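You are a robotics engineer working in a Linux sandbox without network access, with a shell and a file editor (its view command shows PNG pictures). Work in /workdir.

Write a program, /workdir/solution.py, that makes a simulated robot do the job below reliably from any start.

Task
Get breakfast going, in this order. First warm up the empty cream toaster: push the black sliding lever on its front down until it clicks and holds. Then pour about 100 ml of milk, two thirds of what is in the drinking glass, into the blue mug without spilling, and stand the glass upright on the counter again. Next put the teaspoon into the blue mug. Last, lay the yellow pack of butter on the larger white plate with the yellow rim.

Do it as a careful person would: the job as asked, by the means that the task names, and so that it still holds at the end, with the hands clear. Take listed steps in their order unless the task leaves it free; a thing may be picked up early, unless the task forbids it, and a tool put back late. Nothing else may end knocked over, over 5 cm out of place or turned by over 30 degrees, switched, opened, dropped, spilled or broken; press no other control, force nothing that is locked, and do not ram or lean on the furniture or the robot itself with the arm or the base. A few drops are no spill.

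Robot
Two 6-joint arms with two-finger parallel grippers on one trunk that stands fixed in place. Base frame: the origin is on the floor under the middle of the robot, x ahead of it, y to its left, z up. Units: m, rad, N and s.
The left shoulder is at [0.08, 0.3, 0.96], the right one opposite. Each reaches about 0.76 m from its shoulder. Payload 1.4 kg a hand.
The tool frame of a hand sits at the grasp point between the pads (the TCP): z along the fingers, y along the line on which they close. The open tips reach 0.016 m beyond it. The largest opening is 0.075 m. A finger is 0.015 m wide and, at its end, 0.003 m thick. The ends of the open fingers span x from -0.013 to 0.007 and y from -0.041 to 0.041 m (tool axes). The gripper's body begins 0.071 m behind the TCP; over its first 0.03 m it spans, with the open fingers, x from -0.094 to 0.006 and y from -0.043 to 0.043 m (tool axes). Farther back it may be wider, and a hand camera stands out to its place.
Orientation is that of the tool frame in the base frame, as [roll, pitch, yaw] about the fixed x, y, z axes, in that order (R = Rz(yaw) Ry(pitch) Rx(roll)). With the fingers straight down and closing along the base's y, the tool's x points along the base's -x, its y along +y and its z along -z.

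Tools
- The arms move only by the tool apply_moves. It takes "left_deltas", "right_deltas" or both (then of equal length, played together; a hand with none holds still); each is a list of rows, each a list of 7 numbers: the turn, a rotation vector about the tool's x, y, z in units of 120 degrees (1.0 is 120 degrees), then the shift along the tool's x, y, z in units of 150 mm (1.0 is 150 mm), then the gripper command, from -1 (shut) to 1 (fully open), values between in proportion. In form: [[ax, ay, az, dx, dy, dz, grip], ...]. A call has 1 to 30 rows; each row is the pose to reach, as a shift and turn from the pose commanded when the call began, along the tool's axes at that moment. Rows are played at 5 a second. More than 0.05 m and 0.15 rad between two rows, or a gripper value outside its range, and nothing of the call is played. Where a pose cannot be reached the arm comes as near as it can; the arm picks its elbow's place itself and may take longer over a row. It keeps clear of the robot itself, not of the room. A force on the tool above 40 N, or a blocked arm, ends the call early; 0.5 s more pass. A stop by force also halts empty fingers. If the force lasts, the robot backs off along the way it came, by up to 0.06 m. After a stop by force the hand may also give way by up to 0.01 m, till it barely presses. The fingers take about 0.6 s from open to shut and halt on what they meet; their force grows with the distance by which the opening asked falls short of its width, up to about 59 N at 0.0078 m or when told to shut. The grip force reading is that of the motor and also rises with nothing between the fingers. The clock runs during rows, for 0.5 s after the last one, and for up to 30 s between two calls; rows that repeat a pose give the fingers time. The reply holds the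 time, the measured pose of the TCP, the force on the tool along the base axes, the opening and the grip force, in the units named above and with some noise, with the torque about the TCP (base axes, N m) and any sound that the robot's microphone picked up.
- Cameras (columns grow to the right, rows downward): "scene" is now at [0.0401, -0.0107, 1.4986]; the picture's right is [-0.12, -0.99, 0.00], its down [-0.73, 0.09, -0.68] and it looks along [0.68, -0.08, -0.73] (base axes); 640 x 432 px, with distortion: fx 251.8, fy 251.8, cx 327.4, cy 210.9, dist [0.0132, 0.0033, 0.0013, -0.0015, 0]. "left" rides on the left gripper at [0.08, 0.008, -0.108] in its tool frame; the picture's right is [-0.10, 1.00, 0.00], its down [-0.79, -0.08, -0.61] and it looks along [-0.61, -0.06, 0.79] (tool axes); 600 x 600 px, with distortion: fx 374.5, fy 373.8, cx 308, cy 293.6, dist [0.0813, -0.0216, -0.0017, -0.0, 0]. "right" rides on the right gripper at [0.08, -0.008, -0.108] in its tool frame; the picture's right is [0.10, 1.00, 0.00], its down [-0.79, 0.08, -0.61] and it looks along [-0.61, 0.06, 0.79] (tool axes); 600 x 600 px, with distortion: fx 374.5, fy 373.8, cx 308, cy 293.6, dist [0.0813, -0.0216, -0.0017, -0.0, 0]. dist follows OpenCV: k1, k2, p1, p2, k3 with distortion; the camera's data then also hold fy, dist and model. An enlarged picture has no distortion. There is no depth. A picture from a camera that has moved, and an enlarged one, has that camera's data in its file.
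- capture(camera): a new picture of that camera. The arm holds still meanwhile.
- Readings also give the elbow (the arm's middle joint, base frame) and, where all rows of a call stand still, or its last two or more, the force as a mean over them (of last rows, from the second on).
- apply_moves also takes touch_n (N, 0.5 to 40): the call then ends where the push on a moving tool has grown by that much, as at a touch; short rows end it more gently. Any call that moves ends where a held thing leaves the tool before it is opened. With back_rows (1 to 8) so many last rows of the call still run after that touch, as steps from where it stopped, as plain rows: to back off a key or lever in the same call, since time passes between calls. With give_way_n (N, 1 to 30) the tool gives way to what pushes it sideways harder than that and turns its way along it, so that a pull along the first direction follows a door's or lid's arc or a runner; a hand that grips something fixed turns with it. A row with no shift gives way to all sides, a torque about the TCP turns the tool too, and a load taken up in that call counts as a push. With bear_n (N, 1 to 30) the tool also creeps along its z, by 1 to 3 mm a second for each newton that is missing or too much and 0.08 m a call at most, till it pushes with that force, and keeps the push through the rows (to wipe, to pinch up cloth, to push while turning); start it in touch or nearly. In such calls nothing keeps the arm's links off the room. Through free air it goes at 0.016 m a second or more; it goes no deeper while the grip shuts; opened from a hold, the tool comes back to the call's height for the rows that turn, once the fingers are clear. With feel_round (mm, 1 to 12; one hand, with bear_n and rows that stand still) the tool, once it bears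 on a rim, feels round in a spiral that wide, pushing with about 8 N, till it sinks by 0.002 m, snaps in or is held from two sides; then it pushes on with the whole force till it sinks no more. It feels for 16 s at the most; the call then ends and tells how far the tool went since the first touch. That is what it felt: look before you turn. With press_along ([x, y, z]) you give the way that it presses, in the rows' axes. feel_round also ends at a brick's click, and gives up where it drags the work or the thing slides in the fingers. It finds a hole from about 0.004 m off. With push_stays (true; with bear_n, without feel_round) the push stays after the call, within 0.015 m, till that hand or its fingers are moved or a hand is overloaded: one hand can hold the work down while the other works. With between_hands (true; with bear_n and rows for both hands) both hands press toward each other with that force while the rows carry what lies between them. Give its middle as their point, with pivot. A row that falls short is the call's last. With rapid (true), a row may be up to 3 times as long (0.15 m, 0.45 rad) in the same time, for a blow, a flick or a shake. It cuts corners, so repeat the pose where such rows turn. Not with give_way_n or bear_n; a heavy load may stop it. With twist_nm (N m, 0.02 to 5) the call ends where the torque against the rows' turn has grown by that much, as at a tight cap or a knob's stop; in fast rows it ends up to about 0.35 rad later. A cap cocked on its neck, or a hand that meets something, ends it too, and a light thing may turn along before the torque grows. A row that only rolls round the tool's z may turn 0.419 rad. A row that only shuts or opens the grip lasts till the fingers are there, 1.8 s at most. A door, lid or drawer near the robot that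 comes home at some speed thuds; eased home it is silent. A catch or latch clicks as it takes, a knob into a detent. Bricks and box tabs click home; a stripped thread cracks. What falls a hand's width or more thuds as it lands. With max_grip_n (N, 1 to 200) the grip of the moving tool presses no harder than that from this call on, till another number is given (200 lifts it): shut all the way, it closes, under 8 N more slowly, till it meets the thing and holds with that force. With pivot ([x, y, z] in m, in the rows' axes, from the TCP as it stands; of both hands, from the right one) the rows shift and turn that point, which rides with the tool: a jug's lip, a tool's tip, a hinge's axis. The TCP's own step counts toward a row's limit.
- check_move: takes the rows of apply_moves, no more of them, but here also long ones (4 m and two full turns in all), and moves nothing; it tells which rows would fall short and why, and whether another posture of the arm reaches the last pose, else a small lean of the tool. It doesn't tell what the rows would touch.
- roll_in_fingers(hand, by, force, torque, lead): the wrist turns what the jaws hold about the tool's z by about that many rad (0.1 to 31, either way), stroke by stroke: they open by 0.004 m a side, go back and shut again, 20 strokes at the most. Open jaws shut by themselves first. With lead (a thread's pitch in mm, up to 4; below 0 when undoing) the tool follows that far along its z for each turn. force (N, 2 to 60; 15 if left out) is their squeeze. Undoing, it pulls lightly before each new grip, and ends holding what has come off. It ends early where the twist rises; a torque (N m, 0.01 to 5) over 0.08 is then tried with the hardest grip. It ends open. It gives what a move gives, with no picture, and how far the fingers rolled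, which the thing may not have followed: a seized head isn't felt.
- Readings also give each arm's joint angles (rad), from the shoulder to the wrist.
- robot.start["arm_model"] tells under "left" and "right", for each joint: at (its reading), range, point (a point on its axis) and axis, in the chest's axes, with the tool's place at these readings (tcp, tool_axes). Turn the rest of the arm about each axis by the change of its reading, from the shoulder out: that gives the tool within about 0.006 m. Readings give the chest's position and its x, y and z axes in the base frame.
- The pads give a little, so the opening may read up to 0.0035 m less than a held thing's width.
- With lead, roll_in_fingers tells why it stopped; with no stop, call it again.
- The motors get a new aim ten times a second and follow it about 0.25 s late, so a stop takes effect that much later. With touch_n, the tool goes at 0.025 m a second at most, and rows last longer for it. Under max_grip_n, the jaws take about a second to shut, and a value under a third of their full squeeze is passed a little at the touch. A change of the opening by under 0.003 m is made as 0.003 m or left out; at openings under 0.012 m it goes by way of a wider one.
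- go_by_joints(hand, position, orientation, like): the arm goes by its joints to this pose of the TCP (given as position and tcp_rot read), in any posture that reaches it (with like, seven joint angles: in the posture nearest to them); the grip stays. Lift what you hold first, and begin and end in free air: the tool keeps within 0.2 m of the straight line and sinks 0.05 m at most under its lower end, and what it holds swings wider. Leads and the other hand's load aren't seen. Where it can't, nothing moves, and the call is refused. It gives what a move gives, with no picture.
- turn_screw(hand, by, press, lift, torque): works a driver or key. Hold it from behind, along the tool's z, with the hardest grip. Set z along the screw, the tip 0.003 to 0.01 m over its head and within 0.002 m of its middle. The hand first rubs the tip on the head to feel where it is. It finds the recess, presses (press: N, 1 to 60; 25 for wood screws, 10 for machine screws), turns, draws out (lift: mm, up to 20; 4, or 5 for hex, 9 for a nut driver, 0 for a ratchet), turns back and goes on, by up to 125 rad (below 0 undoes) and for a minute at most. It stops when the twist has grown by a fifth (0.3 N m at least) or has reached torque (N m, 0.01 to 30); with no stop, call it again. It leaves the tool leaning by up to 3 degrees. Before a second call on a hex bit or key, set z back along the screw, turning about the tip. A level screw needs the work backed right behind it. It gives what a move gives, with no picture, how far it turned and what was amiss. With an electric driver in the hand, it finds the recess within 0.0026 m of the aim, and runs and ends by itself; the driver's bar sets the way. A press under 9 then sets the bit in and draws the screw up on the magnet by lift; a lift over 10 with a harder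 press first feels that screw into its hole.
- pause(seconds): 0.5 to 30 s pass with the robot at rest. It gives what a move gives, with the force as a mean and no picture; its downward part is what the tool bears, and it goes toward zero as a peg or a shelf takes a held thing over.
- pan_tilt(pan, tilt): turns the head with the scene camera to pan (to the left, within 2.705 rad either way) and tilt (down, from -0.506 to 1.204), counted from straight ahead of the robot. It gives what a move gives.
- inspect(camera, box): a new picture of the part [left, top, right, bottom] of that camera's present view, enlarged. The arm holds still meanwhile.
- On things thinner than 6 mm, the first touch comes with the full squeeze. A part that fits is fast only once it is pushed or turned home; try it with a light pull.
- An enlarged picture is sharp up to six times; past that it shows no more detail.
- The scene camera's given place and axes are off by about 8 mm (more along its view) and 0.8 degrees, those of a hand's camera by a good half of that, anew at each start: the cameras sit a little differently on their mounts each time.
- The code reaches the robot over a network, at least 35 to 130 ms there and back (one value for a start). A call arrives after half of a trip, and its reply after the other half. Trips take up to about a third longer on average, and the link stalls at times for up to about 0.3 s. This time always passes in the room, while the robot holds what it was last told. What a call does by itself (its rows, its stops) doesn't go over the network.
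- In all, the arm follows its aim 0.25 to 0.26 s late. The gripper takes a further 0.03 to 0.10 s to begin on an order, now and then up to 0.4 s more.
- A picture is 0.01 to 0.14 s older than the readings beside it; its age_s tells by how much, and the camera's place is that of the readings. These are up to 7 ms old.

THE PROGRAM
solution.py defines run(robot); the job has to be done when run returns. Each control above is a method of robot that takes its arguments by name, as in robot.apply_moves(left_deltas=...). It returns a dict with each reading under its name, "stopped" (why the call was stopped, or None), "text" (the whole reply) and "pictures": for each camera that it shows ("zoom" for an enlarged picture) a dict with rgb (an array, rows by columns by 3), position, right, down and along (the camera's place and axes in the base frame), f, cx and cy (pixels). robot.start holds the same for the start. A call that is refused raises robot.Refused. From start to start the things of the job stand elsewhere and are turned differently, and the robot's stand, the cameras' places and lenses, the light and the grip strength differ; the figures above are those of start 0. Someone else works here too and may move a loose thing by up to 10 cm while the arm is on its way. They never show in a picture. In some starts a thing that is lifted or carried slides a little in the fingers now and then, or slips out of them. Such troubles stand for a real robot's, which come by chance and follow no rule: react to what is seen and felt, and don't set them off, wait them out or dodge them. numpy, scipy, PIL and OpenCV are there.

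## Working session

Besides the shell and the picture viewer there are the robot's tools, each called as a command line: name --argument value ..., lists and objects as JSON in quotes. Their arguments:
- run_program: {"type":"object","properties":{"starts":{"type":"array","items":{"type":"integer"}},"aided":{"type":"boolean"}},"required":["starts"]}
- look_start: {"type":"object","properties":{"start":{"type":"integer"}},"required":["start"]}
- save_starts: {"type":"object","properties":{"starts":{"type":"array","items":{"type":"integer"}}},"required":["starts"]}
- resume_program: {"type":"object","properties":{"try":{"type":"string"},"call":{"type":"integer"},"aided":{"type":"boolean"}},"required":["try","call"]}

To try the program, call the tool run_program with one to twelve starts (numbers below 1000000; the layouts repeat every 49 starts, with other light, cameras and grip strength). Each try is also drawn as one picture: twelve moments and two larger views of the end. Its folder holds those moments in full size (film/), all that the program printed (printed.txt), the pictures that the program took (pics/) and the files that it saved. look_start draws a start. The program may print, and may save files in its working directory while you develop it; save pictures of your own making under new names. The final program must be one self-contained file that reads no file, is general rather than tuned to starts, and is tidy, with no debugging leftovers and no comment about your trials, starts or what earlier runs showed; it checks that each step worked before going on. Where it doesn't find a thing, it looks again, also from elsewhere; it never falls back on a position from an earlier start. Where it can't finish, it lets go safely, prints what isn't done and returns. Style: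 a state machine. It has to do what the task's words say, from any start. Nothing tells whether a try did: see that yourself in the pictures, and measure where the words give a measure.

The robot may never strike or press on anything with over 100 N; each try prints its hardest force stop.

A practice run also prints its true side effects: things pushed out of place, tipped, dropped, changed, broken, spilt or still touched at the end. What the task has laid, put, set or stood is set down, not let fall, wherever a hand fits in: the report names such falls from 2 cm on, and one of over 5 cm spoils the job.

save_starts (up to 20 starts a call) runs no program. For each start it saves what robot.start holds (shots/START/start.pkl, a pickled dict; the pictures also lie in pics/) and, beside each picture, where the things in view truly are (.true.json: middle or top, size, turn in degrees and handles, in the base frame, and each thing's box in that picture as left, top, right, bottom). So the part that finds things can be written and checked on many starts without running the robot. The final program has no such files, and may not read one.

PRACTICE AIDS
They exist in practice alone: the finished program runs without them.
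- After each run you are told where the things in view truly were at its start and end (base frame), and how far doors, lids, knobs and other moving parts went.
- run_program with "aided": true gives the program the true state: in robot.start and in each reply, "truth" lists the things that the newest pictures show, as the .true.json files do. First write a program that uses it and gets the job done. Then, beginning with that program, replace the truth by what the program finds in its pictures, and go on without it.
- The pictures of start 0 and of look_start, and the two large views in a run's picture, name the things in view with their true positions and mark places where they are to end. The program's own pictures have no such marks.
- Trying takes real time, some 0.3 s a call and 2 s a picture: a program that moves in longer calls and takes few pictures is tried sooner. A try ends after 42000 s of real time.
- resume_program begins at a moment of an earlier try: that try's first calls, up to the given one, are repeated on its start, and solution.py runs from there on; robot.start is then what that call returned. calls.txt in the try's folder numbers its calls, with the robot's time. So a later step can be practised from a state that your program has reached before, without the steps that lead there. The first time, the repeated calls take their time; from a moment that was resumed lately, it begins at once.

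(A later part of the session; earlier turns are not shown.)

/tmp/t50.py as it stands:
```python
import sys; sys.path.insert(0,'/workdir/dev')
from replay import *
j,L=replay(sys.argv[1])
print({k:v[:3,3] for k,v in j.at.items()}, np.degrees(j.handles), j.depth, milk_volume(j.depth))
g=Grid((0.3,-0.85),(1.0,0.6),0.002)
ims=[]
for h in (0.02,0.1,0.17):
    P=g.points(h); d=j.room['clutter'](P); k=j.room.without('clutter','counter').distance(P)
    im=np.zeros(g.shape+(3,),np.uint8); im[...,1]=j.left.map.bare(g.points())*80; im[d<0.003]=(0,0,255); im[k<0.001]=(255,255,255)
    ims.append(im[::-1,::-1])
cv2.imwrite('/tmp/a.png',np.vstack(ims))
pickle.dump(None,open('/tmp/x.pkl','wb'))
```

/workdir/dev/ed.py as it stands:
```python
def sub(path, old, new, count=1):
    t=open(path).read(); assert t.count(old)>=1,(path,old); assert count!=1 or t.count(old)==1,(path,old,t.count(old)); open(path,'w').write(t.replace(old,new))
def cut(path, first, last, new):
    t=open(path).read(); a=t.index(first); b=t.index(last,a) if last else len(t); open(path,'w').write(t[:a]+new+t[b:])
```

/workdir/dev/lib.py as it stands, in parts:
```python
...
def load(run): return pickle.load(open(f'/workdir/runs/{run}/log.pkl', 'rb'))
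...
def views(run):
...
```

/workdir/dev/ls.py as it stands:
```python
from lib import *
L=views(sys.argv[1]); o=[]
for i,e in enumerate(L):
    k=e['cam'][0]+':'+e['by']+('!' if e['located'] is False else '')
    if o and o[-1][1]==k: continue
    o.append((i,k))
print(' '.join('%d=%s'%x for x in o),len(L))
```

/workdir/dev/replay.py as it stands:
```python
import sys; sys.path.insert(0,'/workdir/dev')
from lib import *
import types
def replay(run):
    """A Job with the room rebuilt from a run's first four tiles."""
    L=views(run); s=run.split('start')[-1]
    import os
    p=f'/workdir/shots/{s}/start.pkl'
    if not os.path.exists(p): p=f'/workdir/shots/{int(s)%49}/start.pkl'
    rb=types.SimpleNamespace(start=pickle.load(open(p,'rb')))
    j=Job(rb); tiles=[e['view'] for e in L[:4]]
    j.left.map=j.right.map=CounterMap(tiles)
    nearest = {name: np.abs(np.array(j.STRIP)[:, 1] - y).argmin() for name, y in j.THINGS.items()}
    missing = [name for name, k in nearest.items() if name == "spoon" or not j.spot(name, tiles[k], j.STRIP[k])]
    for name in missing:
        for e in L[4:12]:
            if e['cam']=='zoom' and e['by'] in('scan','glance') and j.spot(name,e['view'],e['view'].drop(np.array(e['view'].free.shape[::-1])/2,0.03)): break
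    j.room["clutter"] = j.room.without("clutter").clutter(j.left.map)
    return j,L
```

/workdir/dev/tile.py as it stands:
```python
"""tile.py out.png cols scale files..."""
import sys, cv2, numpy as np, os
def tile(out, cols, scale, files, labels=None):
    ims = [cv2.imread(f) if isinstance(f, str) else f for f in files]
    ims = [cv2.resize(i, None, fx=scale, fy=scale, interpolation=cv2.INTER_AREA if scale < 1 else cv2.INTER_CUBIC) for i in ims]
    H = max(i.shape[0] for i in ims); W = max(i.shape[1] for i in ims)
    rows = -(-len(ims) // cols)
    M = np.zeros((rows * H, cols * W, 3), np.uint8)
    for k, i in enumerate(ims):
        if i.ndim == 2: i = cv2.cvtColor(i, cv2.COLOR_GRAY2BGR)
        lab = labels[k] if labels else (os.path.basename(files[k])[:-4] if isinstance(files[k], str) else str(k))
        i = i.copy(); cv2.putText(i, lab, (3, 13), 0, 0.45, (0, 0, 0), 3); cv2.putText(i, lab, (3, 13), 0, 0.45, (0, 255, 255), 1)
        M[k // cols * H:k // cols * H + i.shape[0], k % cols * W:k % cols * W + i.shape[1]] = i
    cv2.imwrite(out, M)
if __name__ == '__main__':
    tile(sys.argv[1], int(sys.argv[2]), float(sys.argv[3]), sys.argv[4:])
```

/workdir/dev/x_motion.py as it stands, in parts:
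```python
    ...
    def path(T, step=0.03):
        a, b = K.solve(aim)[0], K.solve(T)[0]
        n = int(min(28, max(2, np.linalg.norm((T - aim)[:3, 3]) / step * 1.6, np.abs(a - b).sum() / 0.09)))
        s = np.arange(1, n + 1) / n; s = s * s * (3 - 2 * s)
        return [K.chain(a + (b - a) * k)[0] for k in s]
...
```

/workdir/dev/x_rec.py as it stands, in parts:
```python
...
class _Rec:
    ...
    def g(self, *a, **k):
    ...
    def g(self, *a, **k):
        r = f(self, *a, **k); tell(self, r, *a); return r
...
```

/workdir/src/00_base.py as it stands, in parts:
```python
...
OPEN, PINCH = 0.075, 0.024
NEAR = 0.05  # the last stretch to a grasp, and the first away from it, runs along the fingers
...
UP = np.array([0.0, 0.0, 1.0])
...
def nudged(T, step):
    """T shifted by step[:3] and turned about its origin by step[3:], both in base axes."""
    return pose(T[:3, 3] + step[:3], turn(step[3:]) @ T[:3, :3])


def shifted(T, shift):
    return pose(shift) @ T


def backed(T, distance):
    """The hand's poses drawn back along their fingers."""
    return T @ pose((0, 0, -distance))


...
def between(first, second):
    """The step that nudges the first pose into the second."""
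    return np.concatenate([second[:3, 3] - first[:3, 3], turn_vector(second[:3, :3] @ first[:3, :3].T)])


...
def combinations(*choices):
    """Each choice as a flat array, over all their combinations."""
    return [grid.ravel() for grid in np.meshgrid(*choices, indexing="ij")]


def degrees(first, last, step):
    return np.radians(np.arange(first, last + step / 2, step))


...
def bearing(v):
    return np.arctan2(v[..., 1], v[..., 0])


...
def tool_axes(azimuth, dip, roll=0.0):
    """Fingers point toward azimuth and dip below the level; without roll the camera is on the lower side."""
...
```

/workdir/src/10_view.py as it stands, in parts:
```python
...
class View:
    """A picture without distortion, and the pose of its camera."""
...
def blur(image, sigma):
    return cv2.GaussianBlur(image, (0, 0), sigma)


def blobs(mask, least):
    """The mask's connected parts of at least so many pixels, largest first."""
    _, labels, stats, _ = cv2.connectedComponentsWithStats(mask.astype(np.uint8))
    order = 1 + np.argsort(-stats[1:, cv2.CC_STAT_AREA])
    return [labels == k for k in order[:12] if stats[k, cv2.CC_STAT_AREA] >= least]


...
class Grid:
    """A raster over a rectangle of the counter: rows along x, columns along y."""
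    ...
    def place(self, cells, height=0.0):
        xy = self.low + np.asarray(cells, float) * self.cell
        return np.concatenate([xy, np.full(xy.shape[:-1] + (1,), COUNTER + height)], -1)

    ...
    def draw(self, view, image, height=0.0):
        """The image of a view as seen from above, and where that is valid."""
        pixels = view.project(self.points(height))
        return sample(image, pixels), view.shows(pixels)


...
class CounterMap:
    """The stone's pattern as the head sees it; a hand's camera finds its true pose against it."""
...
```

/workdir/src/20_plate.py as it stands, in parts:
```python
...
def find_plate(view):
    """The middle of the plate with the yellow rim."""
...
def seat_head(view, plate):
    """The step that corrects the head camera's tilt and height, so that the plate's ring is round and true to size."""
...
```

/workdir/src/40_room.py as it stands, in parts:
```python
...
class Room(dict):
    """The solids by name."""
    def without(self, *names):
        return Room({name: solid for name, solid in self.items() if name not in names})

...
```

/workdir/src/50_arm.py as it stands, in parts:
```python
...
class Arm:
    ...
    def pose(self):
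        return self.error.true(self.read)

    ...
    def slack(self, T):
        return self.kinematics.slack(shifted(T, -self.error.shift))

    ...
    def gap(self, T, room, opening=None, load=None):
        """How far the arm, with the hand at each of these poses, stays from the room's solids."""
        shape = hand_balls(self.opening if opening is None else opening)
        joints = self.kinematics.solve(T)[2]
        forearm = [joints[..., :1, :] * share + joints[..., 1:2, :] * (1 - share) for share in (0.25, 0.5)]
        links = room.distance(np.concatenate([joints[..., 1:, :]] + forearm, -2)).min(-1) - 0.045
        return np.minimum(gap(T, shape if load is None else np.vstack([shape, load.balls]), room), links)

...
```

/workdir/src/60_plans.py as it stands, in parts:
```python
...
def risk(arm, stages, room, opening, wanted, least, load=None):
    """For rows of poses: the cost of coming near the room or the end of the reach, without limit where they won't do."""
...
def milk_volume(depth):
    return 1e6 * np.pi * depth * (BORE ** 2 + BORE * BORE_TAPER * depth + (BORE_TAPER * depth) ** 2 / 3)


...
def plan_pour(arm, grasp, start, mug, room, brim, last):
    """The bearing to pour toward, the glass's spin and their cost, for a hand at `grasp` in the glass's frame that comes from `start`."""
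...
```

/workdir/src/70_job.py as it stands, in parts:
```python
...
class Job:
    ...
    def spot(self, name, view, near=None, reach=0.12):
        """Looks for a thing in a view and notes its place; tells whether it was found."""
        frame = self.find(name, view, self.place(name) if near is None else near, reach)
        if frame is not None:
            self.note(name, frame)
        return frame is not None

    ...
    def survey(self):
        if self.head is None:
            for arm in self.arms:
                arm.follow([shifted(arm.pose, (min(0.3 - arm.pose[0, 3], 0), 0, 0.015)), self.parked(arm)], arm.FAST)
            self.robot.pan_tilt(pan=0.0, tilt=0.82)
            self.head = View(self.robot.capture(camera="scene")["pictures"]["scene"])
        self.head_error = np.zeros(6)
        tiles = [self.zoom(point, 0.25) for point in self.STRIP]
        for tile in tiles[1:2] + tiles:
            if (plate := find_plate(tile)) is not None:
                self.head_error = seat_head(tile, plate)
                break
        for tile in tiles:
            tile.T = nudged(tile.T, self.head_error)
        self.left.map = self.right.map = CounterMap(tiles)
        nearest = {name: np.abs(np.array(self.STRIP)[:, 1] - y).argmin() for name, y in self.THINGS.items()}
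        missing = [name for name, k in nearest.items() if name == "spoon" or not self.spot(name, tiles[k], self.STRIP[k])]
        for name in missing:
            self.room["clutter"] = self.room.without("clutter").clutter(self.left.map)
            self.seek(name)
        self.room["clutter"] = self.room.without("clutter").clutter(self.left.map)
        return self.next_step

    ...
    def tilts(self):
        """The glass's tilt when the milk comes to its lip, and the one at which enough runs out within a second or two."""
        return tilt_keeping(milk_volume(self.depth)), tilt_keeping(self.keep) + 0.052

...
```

View /tmp/a.png

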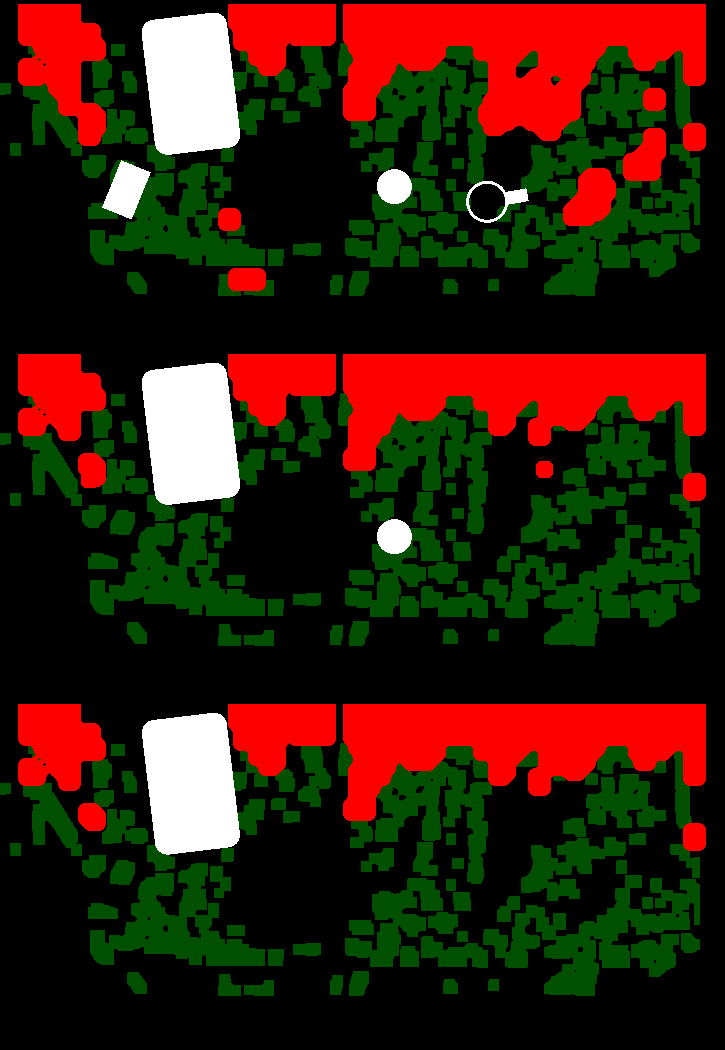

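```bash
cd /workdir && cat src/20_plate.py && cat > /tmp/t51.py <<'EOF'
import sys; sys.path.insert(0,'/workdir/dev')
from replay import *
L=views(sys.argv[1])
tr=L[3]['truth']
for e in L[:4]:
    print(e['T'][:3,3], [ (t['name'],np.round(t['centre'],3).tolist()) for t in e['truth'] if t['name'] in('plate','enamel mug','drinking glass','butter pack','teaspoon')])
EOF
python3 /tmp/t51.py 19; ls runs | tail -5; cat runs/*_start19/printed.txt | tail -20
```

```text
# ---------------------------------------------------------------- finding things
def ring_points(view, centre):
    """Pixels along the middle of the plate's yellow ring."""
    tint, radii = view.tint("yellow"), RING_RADIUS + np.linspace(-0.022, 0.022, 45)
    pixels = view.project(np.stack([circle(r, RING_HEIGHT, 96) for r in radii], 1) + on_counter(centre))
    weight = (sample(tint, pixels) - 0.3).clip(0, 0.15) / 0.15
    width = weight.sum(1)
    good = view.shows(pixels).all(1) & (width > 8) & (width < 26) & (weight[:, [0, -1]].sum(1) == 0)
    return (pixels * weight[..., None]).sum(1)[good] / width[good, None]


def find_plate(view):
    """The middle of the plate with the yellow rim."""
    grid = Grid((0.25, -0.9), (1.0, 0.8), 0.004)
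    yellow = (grid.draw(view, view.tint("yellow"), RING_HEIGHT)[0] > 0.35).astype(np.float32)
    radius = np.hypot(*(np.indices((71, 71)) - 35)) * grid.cell
    ring, inside = np.abs(radius - RING_RADIUS) < 0.005, radius < RING_RADIUS - 0.018
    score = cv2.filter2D(yellow, -1, ring / ring.sum() - inside / inside.sum(), borderType=cv2.BORDER_CONSTANT)
    if score.max() < 0.4:
        return None
    centre = grid.place(np.unravel_index(score.argmax(), score.shape))[:2]
    points = view.drop(ring_points(view, centre), RING_HEIGHT)[:, :2]
    if len(points) < 25:
        return None
    misfit = lambda c: np.linalg.norm(points - c, axis=1) - RING_RADIUS
    return on_counter(optimize.least_squares(misfit, centre, loss="soft_l1", f_scale=0.001).x)


def seat_head(view, plate):
    """The step that corrects the head camera's tilt and height, so that the plate's ring is round and true to size."""
    first, pixels = view.T, ring_points(view, plate)

    def misfit(x):
        view.T = nudged(first, np.array([0, 0, *x[2:], 0]))
        miss = np.linalg.norm(view.drop(pixels, RING_HEIGHT)[:, :2] - x[:2], axis=1) - RING_RADIUS
        return np.concatenate([miss / 0.0006, x[2:] / [0.008, 0.012, 0.012]])

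    x = optimize.least_squares(misfit, [*plate[:2], 0, 0, 0], loss="soft_l1", x_scale=0.01).x
    view.T = first
    return np.array([0, 0, *x[2:], 0])
[0.0407 0.     1.4985] [('drinking glass', [0.639, -0.21, 0.945]), ('enamel mug', [0.611, -0.418, 0.93]), ('teaspoon', [0.588, 0.215, 0.897]), ('butter pack', [0.628, 0.332, 0.91]), ('plate', [0.63, -0.02, 0.899]), ('enamel mug', [0.593, -0.624, 0.93])]
[0.0407 0.     1.4985] [('drinking glass', [0.639, -0.21, 0.945]), ('enamel mug', [0.611, -0.418, 0.93]), ('teaspoon', [0.588, 0.215, 0.897]), ('butter pack', [0.628, 0.332, 0.91]), ('plate', [0.63, -0.02, 0.899]), ('enamel mug', [0.593, -0.624, 0.93])]
[0.0407 0.     1.4985] [('drinking glass', [0.639, -0.21, 0.945]), ('enamel mug', [0.611, -0.418, 0.93]), ('teaspoon', [0.588, 0.215, 0.897]), ('butter pack', [0.628, 0.332, 0.91]), ('plate', [0.63, -0.02, 0.899]), ('enamel mug', [0.593, -0.624, 0.93])]
[0.0407 0.     1.4985] [('drinking glass', [0.639, -0.21, 0.945]), ('enamel mug', [0.611, -0.418, 0.93]), ('teaspoon', [0.588, 0.215, 0.897]), ('butter pack', [0.628, 0.332, 0.91]), ('plate', [0.63, -0.02, 0.899]), ('enamel mug', [0.593, -0.624, 0.93])]
012_start51
012_start6
012_start7
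013_start19
013_start24
take_glass: there is no way to take the glass and pour
take_glass: there is no way to take the glass and pour
take_glass: there is no way to take the glass and pour
take_glass: there is no way to take the glass and pour
take_glass: there is no way to take the glass and pour
take_glass: there is no way to take the glass and pour
Not done: pour the milk and stand the glass on the counter
Not done: put the teaspoon into the mug
Not done: lay the butter on the plate
lost 1/4 
```

```bash
cd /workdir && cat > /tmp/t52.py <<'EOF'
import sys; sys.path.insert(0,'/workdir/dev')
from replay import *
j,L=replay(sys.argv[1])
arm=j.right; room=j.room.without('glass'); foot=j.place('glass'); mug=j.place('mug')
j.keep=np.mean([milk_volume(j.depth) - 100, milk_volume(j.depth) / 3]); brim,last=j.tilts()
swings=degrees(-80, 80, 5)
for height, dip in zip(*combinations([0.055, 0.067], degrees(22, 46, 6))):
    R = tool_axes(bearing(foot - arm.kinematics.base) + swings, dip)
    poses = pose(foot + height * UP - 0.002 * R[..., 2], R)
    stages = [poses, backed(poses, NEAR / 2), backed(poses, NEAR), shifted(poses, 0.03 * UP)]
    cost = risk(arm, stages, room, OPEN, 0.02, 0.004) + 0.2 * np.abs(swings)
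    best=np.argmin(cost)
    o=[height,np.degrees(dip).round(),cost[best].round(2),np.degrees(swings[best]).round(),'slack',(1000*arm.slack(poses[16])).round(),{k:(1000*min(arm.gap(s[16],Room(x=v),OPEN) for s in stages)).round() for k,v in room.items() if k in('clutter','mug','counter','plate')}]
    if np.isfinite(cost[best]):
        o.append(np.round(plan_pour(arm, shifted(poses[best], -foot), poses[best], mug, room, brim, last),2))
        o.append(np.round(plan_pour(arm, shifted(poses[best], -foot), poses[best], mug, room.without('clutter'), brim, last),2))
    print(*o)
EOF
python3 /tmp/t52.py 19; python3 /tmp/t52.py 24
```

```text
0.055 22.0 inf -80.0 slack 120.0 {'counter': np.float64(-3.0), 'plate': np.float64(34.0), 'mug': np.float64(66.0), 'clutter': np.float64(126.0)}
0.055 28.0 0.13 0.0 slack 128.0 {'counter': np.float64(13.0), 'plate': np.float64(33.0), 'mug': np.float64(66.0), 'clutter': np.float64(126.0)} [-1.57  0.33  0.38] [-1.57  0.33  0.38]
0.055 34.0 0.0 0.0 slack 105.0 {'counter': np.float64(29.0), 'plate': np.float64(32.0), 'mug': np.float64(67.0), 'clutter': np.float64(126.0)} [-1.57  0.51  0.47] [-1.57  0.51  0.47]
0.055 40.0 0.0 0.0 slack 81.0 {'counter': np.float64(42.0), 'plate': np.float64(32.0), 'mug': np.float64(68.0), 'clutter': np.float64(126.0)} [-1.57  0.51  0.47] [-1.57  0.51  0.47]
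0.055 46.0 0.0 0.0 slack 56.0 {'counter': np.float64(41.0), 'plate': np.float64(31.0), 'mug': np.float64(69.0), 'clutter': np.float64(122.0)} [-1.57  0.51  0.68] [-1.57  0.51  0.68]
0.067 22.0 0.29 0.0 slack 124.0 {'counter': np.float64(9.0), 'plate': np.float64(44.0), 'mug': np.float64(67.0), 'clutter': np.float64(126.0)} [-1.57  0.33  0.35] [-1.57  0.33  0.35]
0.067 28.0 0.0 0.0 slack 124.0 {'counter': np.float64(25.0), 'plate': np.float64(43.0), 'mug': np.float64(67.0), 'clutter': np.float64(126.0)} [-1.4   0.51  0.45] [-1.4   0.51  0.45]
0.067 34.0 0.0 0.0 slack 101.0 {'counter': np.float64(41.0), 'plate': np.float64(42.0), 'mug': np.float64(69.0), 'clutter': np.float64(126.0)} [-1.57  0.51  0.48] [-1.57  0.51  0.48]
0.067 40.0 0.0 0.0 slack 76.0 {'counter': np.float64(54.0), 'plate': np.float64(42.0), 'mug': np.float64(71.0), 'clutter': np.float64(126.0)} [-1.57  0.51  0.49] [-1.57  0.51  0.49]
0.067 46.0 0.0 0.0 slack 51.0 {'counter': np.float64(53.0), 'plate': np.float64(41.0), 'mug': np.float64(73.0), 'clutter': np.float64(122.0)} [-1.57  0.51  0.91] [-1.57  0.51  0.91]
0.055 22.0 inf -80.0 slack 82.0 {'counter': np.float64(-3.0), 'plate': np.float64(131.0), 'mug': np.float64(52.0), 'clutter': np.float64(46.0)}
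0.055 28.0 0.13 0.0 slack 92.0 {'counter': np.float64(13.0), 'plate': np.float64(132.0), 'mug': np.float64(52.0), 'clutter': np.float64(53.0)} [-3.14 -1.86   inf] [-3.14 -1.86   inf]
0.055 34.0 0.0 0.0 slack 104.0 {'counter': np.float64(29.0), 'plate': np.float64(132.0), 'mug': np.float64(52.0), 'clutter': np.float64(59.0)} [-3.14 -1.86   inf] [-3.14 -1.86   inf]
0.055 40.0 0.0 0.0 slack 117.0 {'counter': np.float64(42.0), 'plate': np.float64(131.0), 'mug': np.float64(52.0), 'clutter': np.float64(65.0)} [-3.14 -1.86   inf] [-3.14 -1.86   inf]
0.055 46.0 0.0 0.0 slack 122.0 {'counter': np.float64(41.0), 'plate': np.float64(131.0), 'mug': np.float64(52.0), 'clutter': np.float64(70.0)} [-3.14 -1.86   inf] [-3.14 -1.86   inf]
0.067 22.0 0.29 0.0 slack 84.0 {'counter': np.float64(9.0), 'plate': np.float64(134.0), 'mug': np.float64(52.0), 'clutter': np.float64(57.0)} [-1.4   0.93  0.71] [ 1.4  -1.17  0.67]
0.067 28.0 0.0 0.0 slack 95.0 {'counter': np.float64(25.0), 'plate': np.float64(135.0), 'mug': np.float64(52.0), 'clutter': np.float64(63.0)} [-1.4   0.93  0.72] [ 1.57 -1.17  0.72]
0.067 34.0 0.0 0.0 slack 107.0 {'counter': np.float64(41.0), 'plate': np.float64(135.0), 'mug': np.float64(52.0), 'clutter': np.float64(69.0)} [-3.14 -1.86   inf] [-3.14 -1.86   inf]
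0.067 40.0 0.0 0.0 slack 120.0 {'counter': np.float64(54.0), 'plate': np.float64(135.0), 'mug': np.float64(52.0), 'clutter': np.float64(75.0)} [-3.14 -1.86   inf] [-3.14 -1.86   inf]
0.067 46.0 0.0 0.0 slack 117.0 {'counter': np.float64(53.0), 'plate': np.float64(134.0), 'mug': np.float64(52.0), 'clutter': np.float64(79.0)} [-3.14 -1.86   inf] [-3.14 -1.86   inf]
```

```bash
cd /workdir && python3 dev/ls.py 19; cat > /tmp/t53.py <<'EOF'
import sys; sys.path.insert(0,'/workdir/dev')
from replay import *
j,L=replay('19')
for i,e in enumerate(L):
    if e['cam']=='zoom' and i>4:
        for name in ('glass','mug'):
            if j.spot(name,e['view']): print(i,name,j.place(name),j.depth,np.degrees(j.handles))
    elif e['cam']!='zoom': print(i,e['cam'],between(e['read'],e['pose']),e['located'])
EOF
python3 /tmp/t53.py
```

```text
0=z:survey 4=z:scan 5=z:toaster_is_on 6=l:ready 7=l:press_lever 8=l:press_lever! 9=z:toaster_is_on 10=z:glance 12=r:ready 13=z:glance 25
6 left [ 0.0018  0.0059 -0.0002  0.0877 -0.0467 -0.0781] True
7 left [-0.0045  0.0029 -0.0019  0.1238 -0.0035 -0.0219] True
8 left [-0.0046  0.0025 -0.002   0.1242 -0.0009 -0.0171] False
10 glass [ 0.6393 -0.2036  0.89  ] 0.057001573389480906 [280.]
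11 mug [ 0.6122 -0.394   0.89  ] 0.057001573389480906 [280.]
12 right [ 0.0005 -0.003  -0.0106 -0.05    0.0583  0.0099] True
13 glass [ 0.6393 -0.2036  0.89  ] 0.05705010145288728 [280.]
14 mug [ 0.6123 -0.394   0.89  ] 0.05705010145288728 [280.]
15 glass [ 0.6393 -0.2036  0.89  ] 0.05702170929729303 [280.]
16 mug [ 0.6122 -0.3941  0.89  ] 0.05702170929729303 [280.]
17 glass [ 0.6393 -0.2036  0.89  ] 0.05702448097557463 [280.]
18 mug [ 0.6122 -0.394   0.89  ] 0.05702448097557463 [280.]
19 glass [ 0.6393 -0.2036  0.89  ] 0.0570611169892311 [280.]
20 mug [ 0.6122 -0.3939  0.89  ] 0.0570611169892311 [280.]
21 glass [ 0.6393 -0.2036  0.89  ] 0.05702721888978243 [280.]
22 mug [ 0.6123 -0.394   0.89  ] 0.05702721888978243 [280.]
23 glass [ 0.6393 -0.2036  0.89  ] 0.05705784434043352 [280.]
24 mug [ 0.6122 -0.394   0.89  ] 0.05705784434043352 [280.]
```

```bash
cd /workdir && python3 - <<'EOF'
import sys; sys.path.insert(0,'dev')
from ed import *
sub('dev/replay.py',"    j.left.map=","""    for tile in tiles[1:2] + tiles:
        if (plate := find_plate(tile)) is not None:
            j.head_error = seat_head(tile, plate); break
    for tile in tiles: tile.T = nudged(tile.T, j.head_error)
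    j.left.map=""")
EOF
python3 /tmp/t52.py 19; python3 /tmp/t52.py 24; python3 /tmp/t50.py 19
```

```text
0.055 22.0 inf -80.0 slack 122.0 {'counter': np.float64(-3.0), 'plate': np.float64(36.0), 'mug': np.float64(74.0), 'clutter': np.float64(40.0)}
0.055 28.0 0.13 0.0 slack 118.0 {'counter': np.float64(13.0), 'plate': np.float64(35.0), 'mug': np.float64(74.0), 'clutter': np.float64(41.0)} [-3.14 -1.91   inf] [-1.57  0.53  0.47]
0.055 34.0 0.0 0.0 slack 95.0 {'counter': np.float64(29.0), 'plate': np.float64(34.0), 'mug': np.float64(74.0), 'clutter': np.float64(41.0)} [-3.14 -1.91   inf] [-1.57  0.53  0.52]
0.055 40.0 0.0 0.0 slack 71.0 {'counter': np.float64(42.0), 'plate': np.float64(34.0), 'mug': np.float64(75.0), 'clutter': np.float64(43.0)} [-3.14 -1.91   inf] [-1.57  0.71  0.66]
0.055 46.0 0.0 0.0 slack 45.0 {'counter': np.float64(41.0), 'plate': np.float64(33.0), 'mug': np.float64(76.0), 'clutter': np.float64(44.0)} [-3.14 -1.91   inf] [-3.14 -1.91   inf]
0.067 22.0 0.29 0.0 slack 126.0 {'counter': np.float64(9.0), 'plate': np.float64(45.0), 'mug': np.float64(74.0), 'clutter': np.float64(40.0)} [-3.14 -1.91   inf] [-1.4   0.53  0.45]
0.067 28.0 0.0 0.0 slack 113.0 {'counter': np.float64(25.0), 'plate': np.float64(45.0), 'mug': np.float64(75.0), 'clutter': np.float64(41.0)} [-3.14 -1.91   inf] [-1.57  0.53  0.47]
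0.067 34.0 0.0 0.0 slack 90.0 {'counter': np.float64(41.0), 'plate': np.float64(44.0), 'mug': np.float64(76.0), 'clutter': np.float64(41.0)} [-3.14 -1.91   inf] [-1.57  0.53  0.6 ]
0.067 40.0 0.0 0.0 slack 66.0 {'counter': np.float64(54.0), 'plate': np.float64(43.0), 'mug': np.float64(78.0), 'clutter': np.float64(43.0)} [-3.14 -1.91   inf] [-1.57  0.71  0.71]
0.067 46.0 0.0 0.0 slack 41.0 {'counter': np.float64(53.0), 'plate': np.float64(43.0), 'mug': np.float64(80.0), 'clutter': np.float64(44.0)} [-3.14 -1.91   inf] [-3.14 -1.91   inf]
0.055 22.0 inf -80.0 slack 80.0 {'counter': np.float64(-3.0), 'plate': np.float64(129.0), 'mug': np.float64(50.0), 'clutter': np.float64(157.0)}
0.055 28.0 0.13 0.0 slack 91.0 {'counter': np.float64(13.0), 'plate': np.float64(129.0), 'mug': np.float64(50.0), 'clutter': np.float64(157.0)} [-3.14 -1.87   inf] [ 1.57 -0.99  0.83]
0.055 34.0 0.0 0.0 slack 102.0 {'counter': np.float64(29.0), 'plate': np.float64(129.0), 'mug': np.float64(50.0), 'clutter': np.float64(157.0)} [-3.14 -1.87   inf] [-3.14 -1.87   inf]
0.055 40.0 0.0 0.0 slack 115.0 {'counter': np.float64(42.0), 'plate': np.float64(129.0), 'mug': np.float64(50.0), 'clutter': np.float64(156.0)} [-3.14 -1.87   inf] [-3.14 -1.87   inf]
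0.055 46.0 0.0 0.0 slack 122.0 {'counter': np.float64(41.0), 'plate': np.float64(129.0), 'mug': np.float64(50.0), 'clutter': np.float64(149.0)} [-3.14 -1.87   inf] [-3.14 -1.87   inf]
0.067 22.0 0.29 0.0 slack 83.0 {'counter': np.float64(9.0), 'plate': np.float64(132.0), 'mug': np.float64(50.0), 'clutter': np.float64(160.0)} [-1.4   0.75  0.64] [ 1.57 -0.99  0.63]
0.067 28.0 0.0 0.0 slack 93.0 {'counter': np.float64(25.0), 'plate': np.float64(132.0), 'mug': np.float64(50.0), 'clutter': np.float64(159.0)} [-1.4   0.93  0.72] [ 1.57 -1.17  0.72]
0.067 34.0 0.0 0.0 slack 105.0 {'counter': np.float64(41.0), 'plate': np.float64(133.0), 'mug': np.float64(50.0), 'clutter': np.float64(159.0)} [-3.14 -1.87   inf] [-3.14 -1.87   inf]
0.067 40.0 0.0 0.0 slack 119.0 {'counter': np.float64(54.0), 'plate': np.float64(133.0), 'mug': np.float64(50.0), 'clutter': np.float64(158.0)} [-3.14 -1.87   inf] [-3.14 -1.87   inf]
0.067 46.0 0.0 0.0 slack 118.0 {'counter': np.float64(53.0), 'plate': np.float64(132.0), 'mug': np.float64(50.0), 'clutter': np.float64(153.0)} [-3.14 -1.87   inf] [-3.14 -1.87   inf]
{'plate': array([ 0.63  , -0.0141,  0.89  ]), 'toaster': array([0.7064, 0.1938, 0.89  ]), 'mug': array([ 0.6124, -0.3943,  0.89  ]), 'glass': array([ 0.6396, -0.2034,  0.89  ]), 'butter': array([0.6244, 0.3366, 0.89  ]), 'spoon': array([0.5861, 0.2202, 0.89  ])} [280.] 0.05702741265806407 154.4721967546473
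```

View /tmp/a.png

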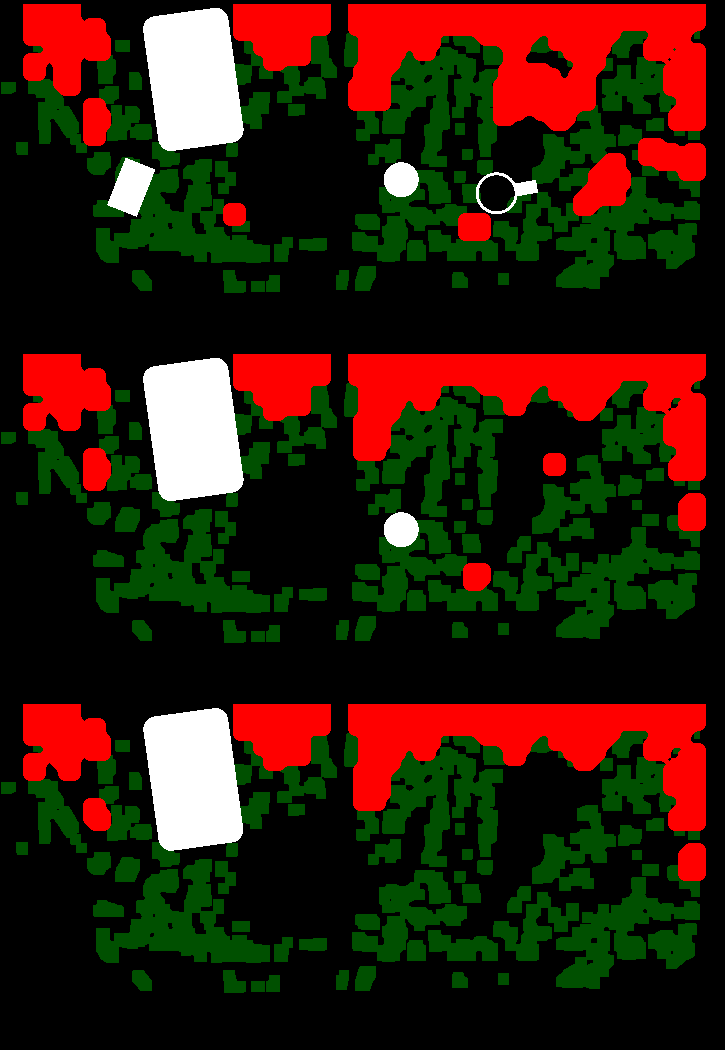

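```bash
cd /workdir && ls runs && cat > /tmp/t54.py <<'EOF'
import sys; sys.path.insert(0,'/workdir/dev')
from lib import *
import os
def tiles_of(run):
    L=views(run); tiles=[e['view'] for e in L[:4]]; he=np.zeros(6)
    for t in tiles[1:2] + tiles:
        if (plate := find_plate(t)) is not None:
            he = seat_head(t, plate); break
    for t in tiles: t.T = nudged(t.T, he)
    return tiles,L[3]['truth']
D={}
for run in sorted(os.listdir('runs')):
    if run[:3]>='010' and os.path.exists(f'runs/{run}/log.pkl'):
        try:
            t,tr=tiles_of(run); D[run]=dict(tiles=[dict(rgb=v.rgb,K=v.K,T=v.T,free=v.free) for v in t],truth=tr)
        except Exception as e: print(run,e)
pickle.dump(D,open('/tmp/tiles.pkl','wb')); print(list(D))
EOF
python3 /tmp/t54.py
```

```text
003_start0
004_start0
005_start1
006_start0
006_start1
006_start4
007_start51
007_start52
007_start54
007_start56
007_start62
007_start63
007_start73
007_start74
008_start49
009_start0
010_start0
011_start0
012_start1
012_start10
012_start2
012_start4
012_start5
012_start51
012_start6
012_start7
013_start19
013_start24
['010_start0', '011_start0', '012_start1', '012_start10', '012_start2', '012_start4', '012_start5', '012_start51', '012_start6', '012_start7', '013_start19', '013_start24']
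```

```bash
cd /workdir && cat > /tmp/t55.py <<'EOF'
import sys; sys.path.insert(0,'/workdir/dev')
from lib import *
D=pickle.load(open('/tmp/tiles.pkl','rb'))
def mk(e):
    v=View.__new__(View); v.rgb,v.K,v.T,v.free=e['rgb'],e['K'],e['T'],e['free']; v.grey=cv2.cvtColor(v.rgb,cv2.COLOR_RGB2GRAY).astype(np.float32); return v
def greymap(views):
    grid = Grid((0.34, -0.80), (0.95, 0.65), 0.001)
    grey, best = np.zeros(grid.shape, np.float32), np.zeros(grid.shape)
    for view in views:
        layer, valid = grid.draw(view, view.grey)
        rank = ndimage.distance_transform_edt(valid)
        grey[rank > best] = layer[rank > best]
        best = np.maximum(best, rank)
    return grey,best>0
if __name__=='__main__':
  ims=[]
  for run in sys.argv[1:]:
    T=[mk(e) for e in D[run]['tiles']]; g,ok=greymap(T); m=CounterMap(T)
    a=cv2.cvtColor(np.uint8(g.clip(0,255)),cv2.COLOR_GRAY2BGR); b=a.copy(); b[m.stone>0.5,1]=255
    r=cv2.applyColorMap(np.uint8((blur(np.abs(m.pattern),2)*255).clip(0,255)),cv2.COLORMAP_JET)
    ims.append(np.vstack([x[::-1,::-1] for x in (a,b,r)]))
  cv2.imwrite('/tmp/a.png',np.hstack(ims))
EOF
python3 /tmp/t55.py 013_start19
```

```text
(no output)
```

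View /tmp/a.png

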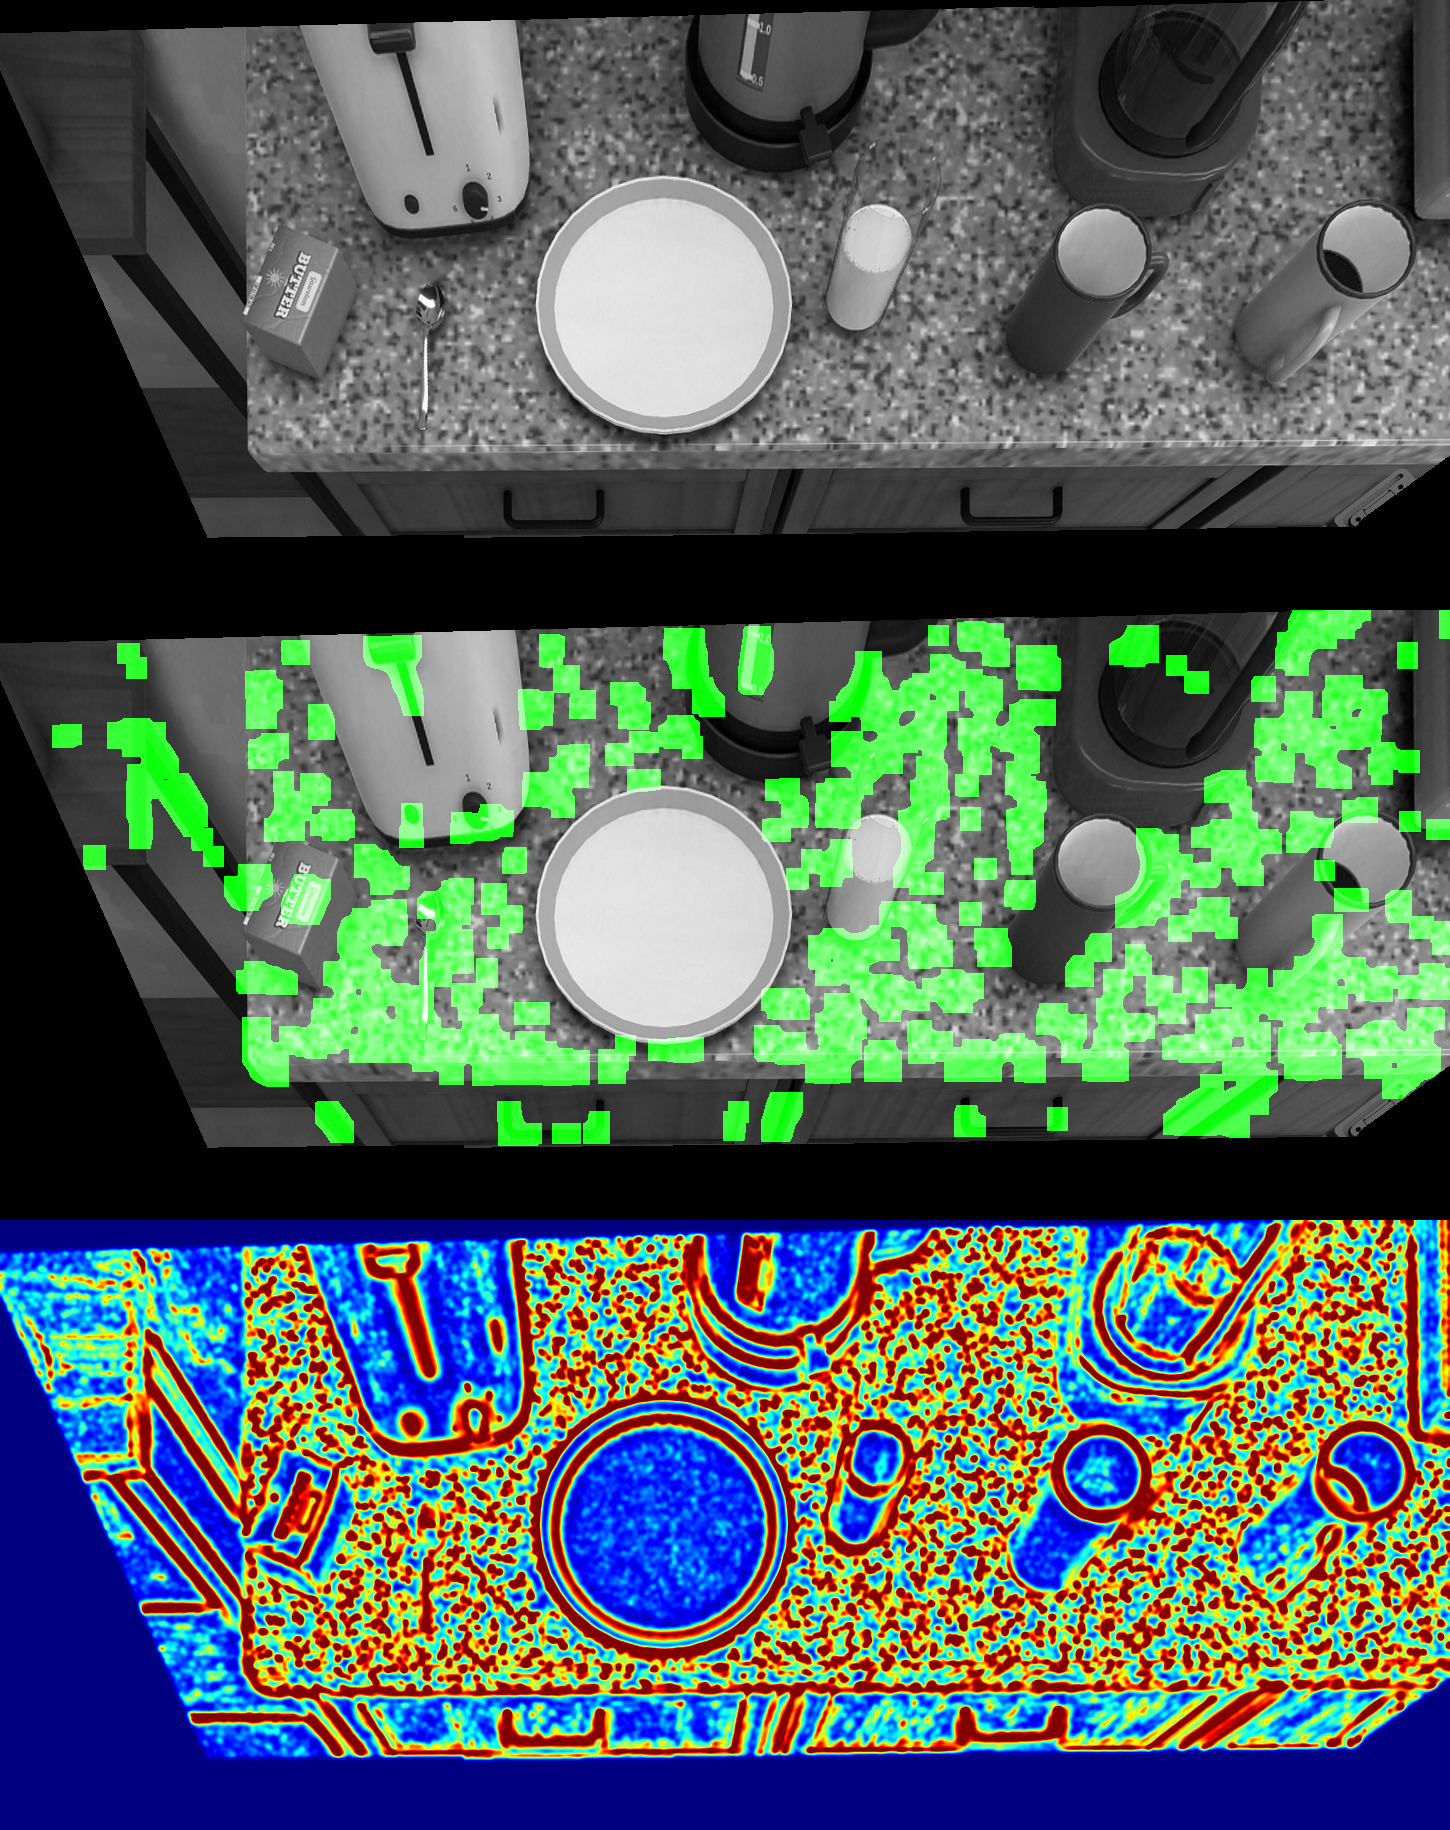

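```bash
cd /workdir && cat > /tmp/t56.py <<'EOF'
import sys; sys.path.insert(0,'/tmp')
from t55 import *
def stone_of(g,ok):
    grain=np.sqrt(np.maximum(cv2.cornerMinEigenVal(blur(np.log(g+12),1.2),11),0))
    ref=np.percentile(grain[ok],80)
    r=grain/ref
    m=(blur((r>0.3).astype(np.float32),4)>0.5).astype(np.float32)
    m=cv2.morphologyEx(m,cv2.MORPH_OPEN,cv2.getStructuringElement(cv2.MORPH_ELLIPSE,(31,31)))
    return r,m
ims=[]
for run in sys.argv[1:]:
    T=[mk(e) for e in D[run]['tiles']]; g,ok=greymap(T); r,m=stone_of(g,ok)
    a=cv2.cvtColor(np.uint8(g.clip(0,255)),cv2.COLOR_GRAY2BGR); b=a.copy(); b[m>0.5,1]=255
    c=cv2.applyColorMap(np.uint8((r*255).clip(0,255)),cv2.COLORMAP_JET)
    ims.append(cv2.resize(np.hstack([x[::-1,::-1] for x in (b,c)]),None,fx=0.55,fy=0.55,interpolation=cv2.INTER_AREA))
cv2.imwrite('/tmp/a.png',np.vstack(ims))
EOF
python3 /tmp/t56.py 013_start19 013_start24 012_start4 012_start51
```

```text
(no output)
```

View /tmp/a.png

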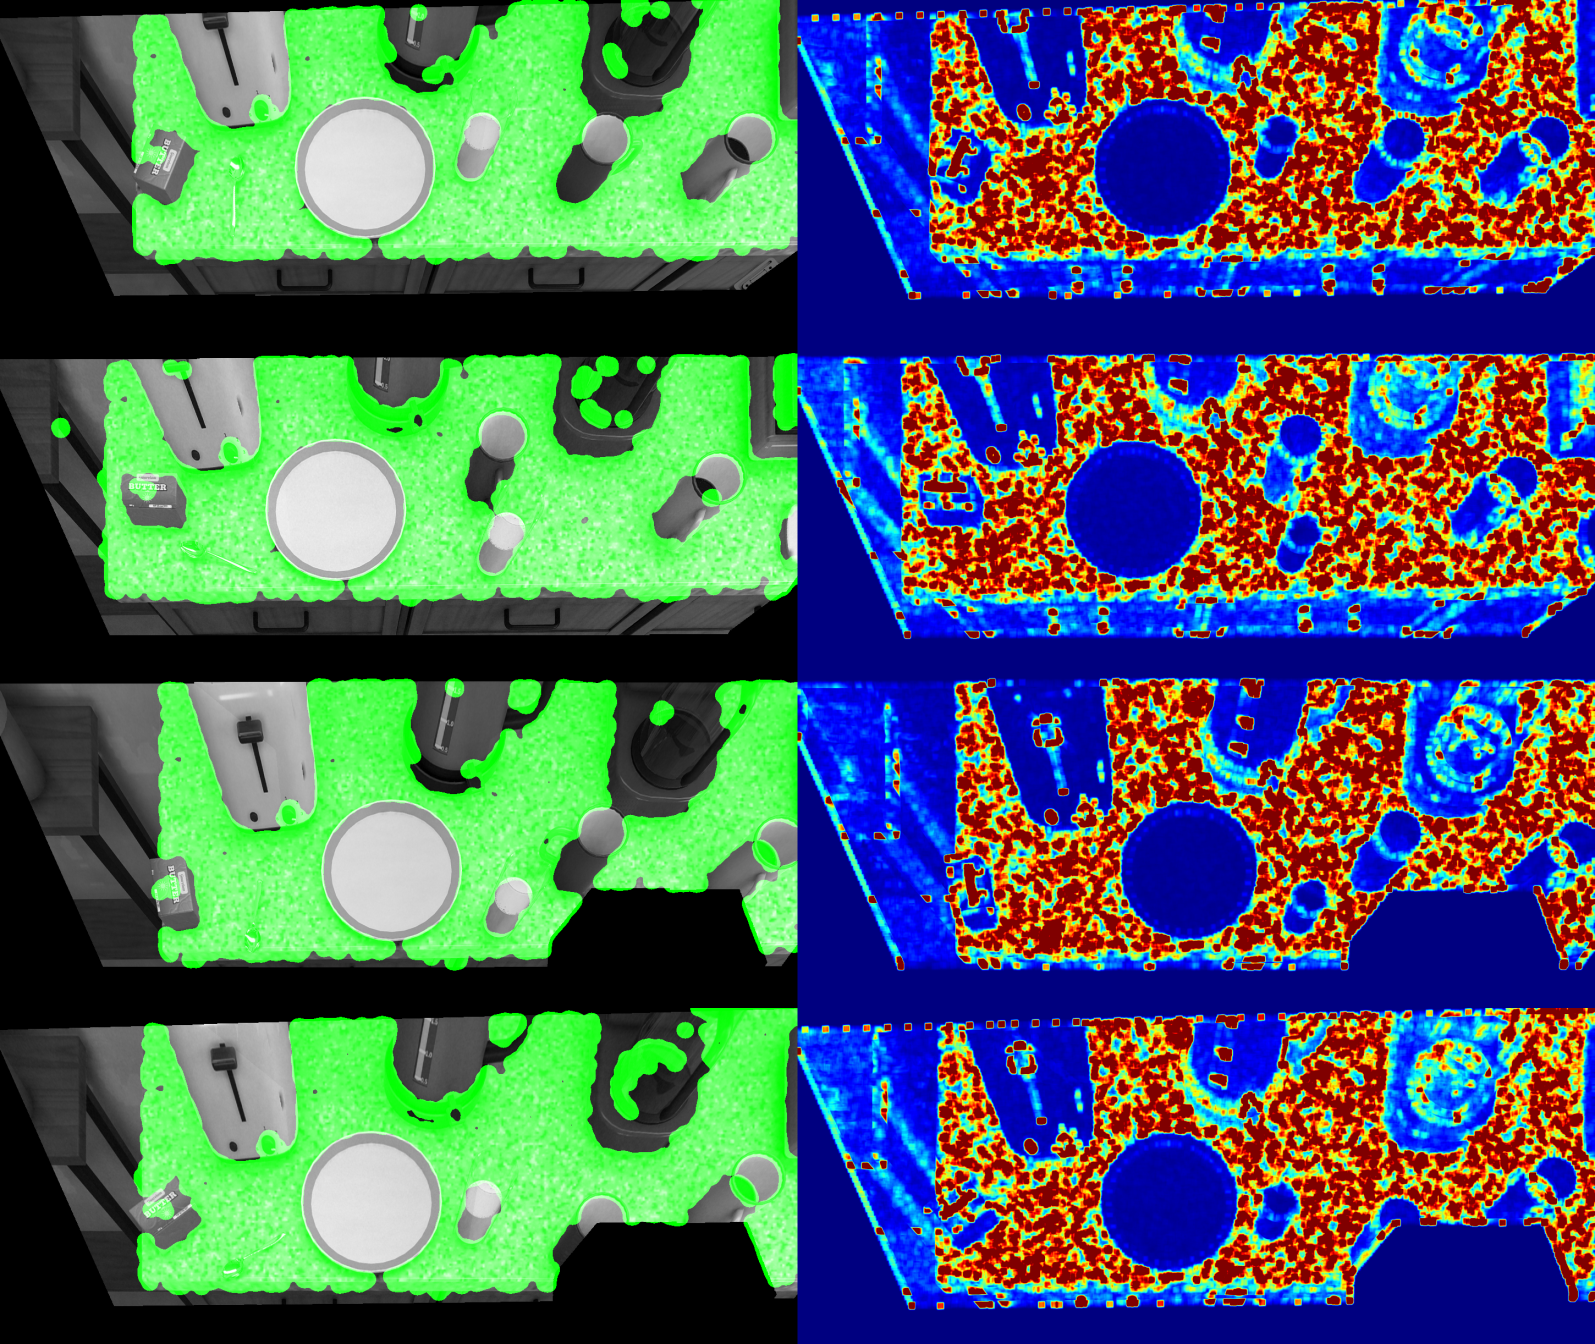

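```bash
cd /workdir && cat > /tmp/t56.py <<'EOF'
import sys; sys.path.insert(0,'/tmp')
from t55 import *
def stone_of(g,ok):
    grain=np.sqrt(np.abs(cv2.cornerMinEigenVal(blur(g,1.2),9)))
    r=grain/np.percentile(grain[ok],80)
    m=blur(np.float32(r>0.3),5)>0.62
    m=cv2.morphologyEx(np.uint8(m),cv2.MORPH_OPEN,cv2.getStructuringElement(cv2.MORPH_ELLIPSE,(21,21)))
    return r,np.float32(np.any(blobs(m,4000),axis=0))
ims=[]
for run in sys.argv[1:]:
    T=[mk(e) for e in D[run]['tiles']]; g,ok=greymap(T); r,m=stone_of(g,ok)
    a=cv2.cvtColor(np.uint8(g.clip(0,255)),cv2.COLOR_GRAY2BGR); b=a.copy(); b[m>0.5,1]=255
    ims.append(cv2.resize(b[::-1,::-1],None,fx=0.5,fy=0.5,interpolation=cv2.INTER_AREA))
cv2.imwrite('/tmp/a.png',np.vstack([np.hstack(ims[i:i+2]) for i in range(0,len(ims),2)]))
EOF
python3 /tmp/t56.py 013_start19 013_start24 012_start4 012_start51 012_start1 012_start10 012_start2 012_start5 012_start6 012_start7
```

```text
(no output)
```

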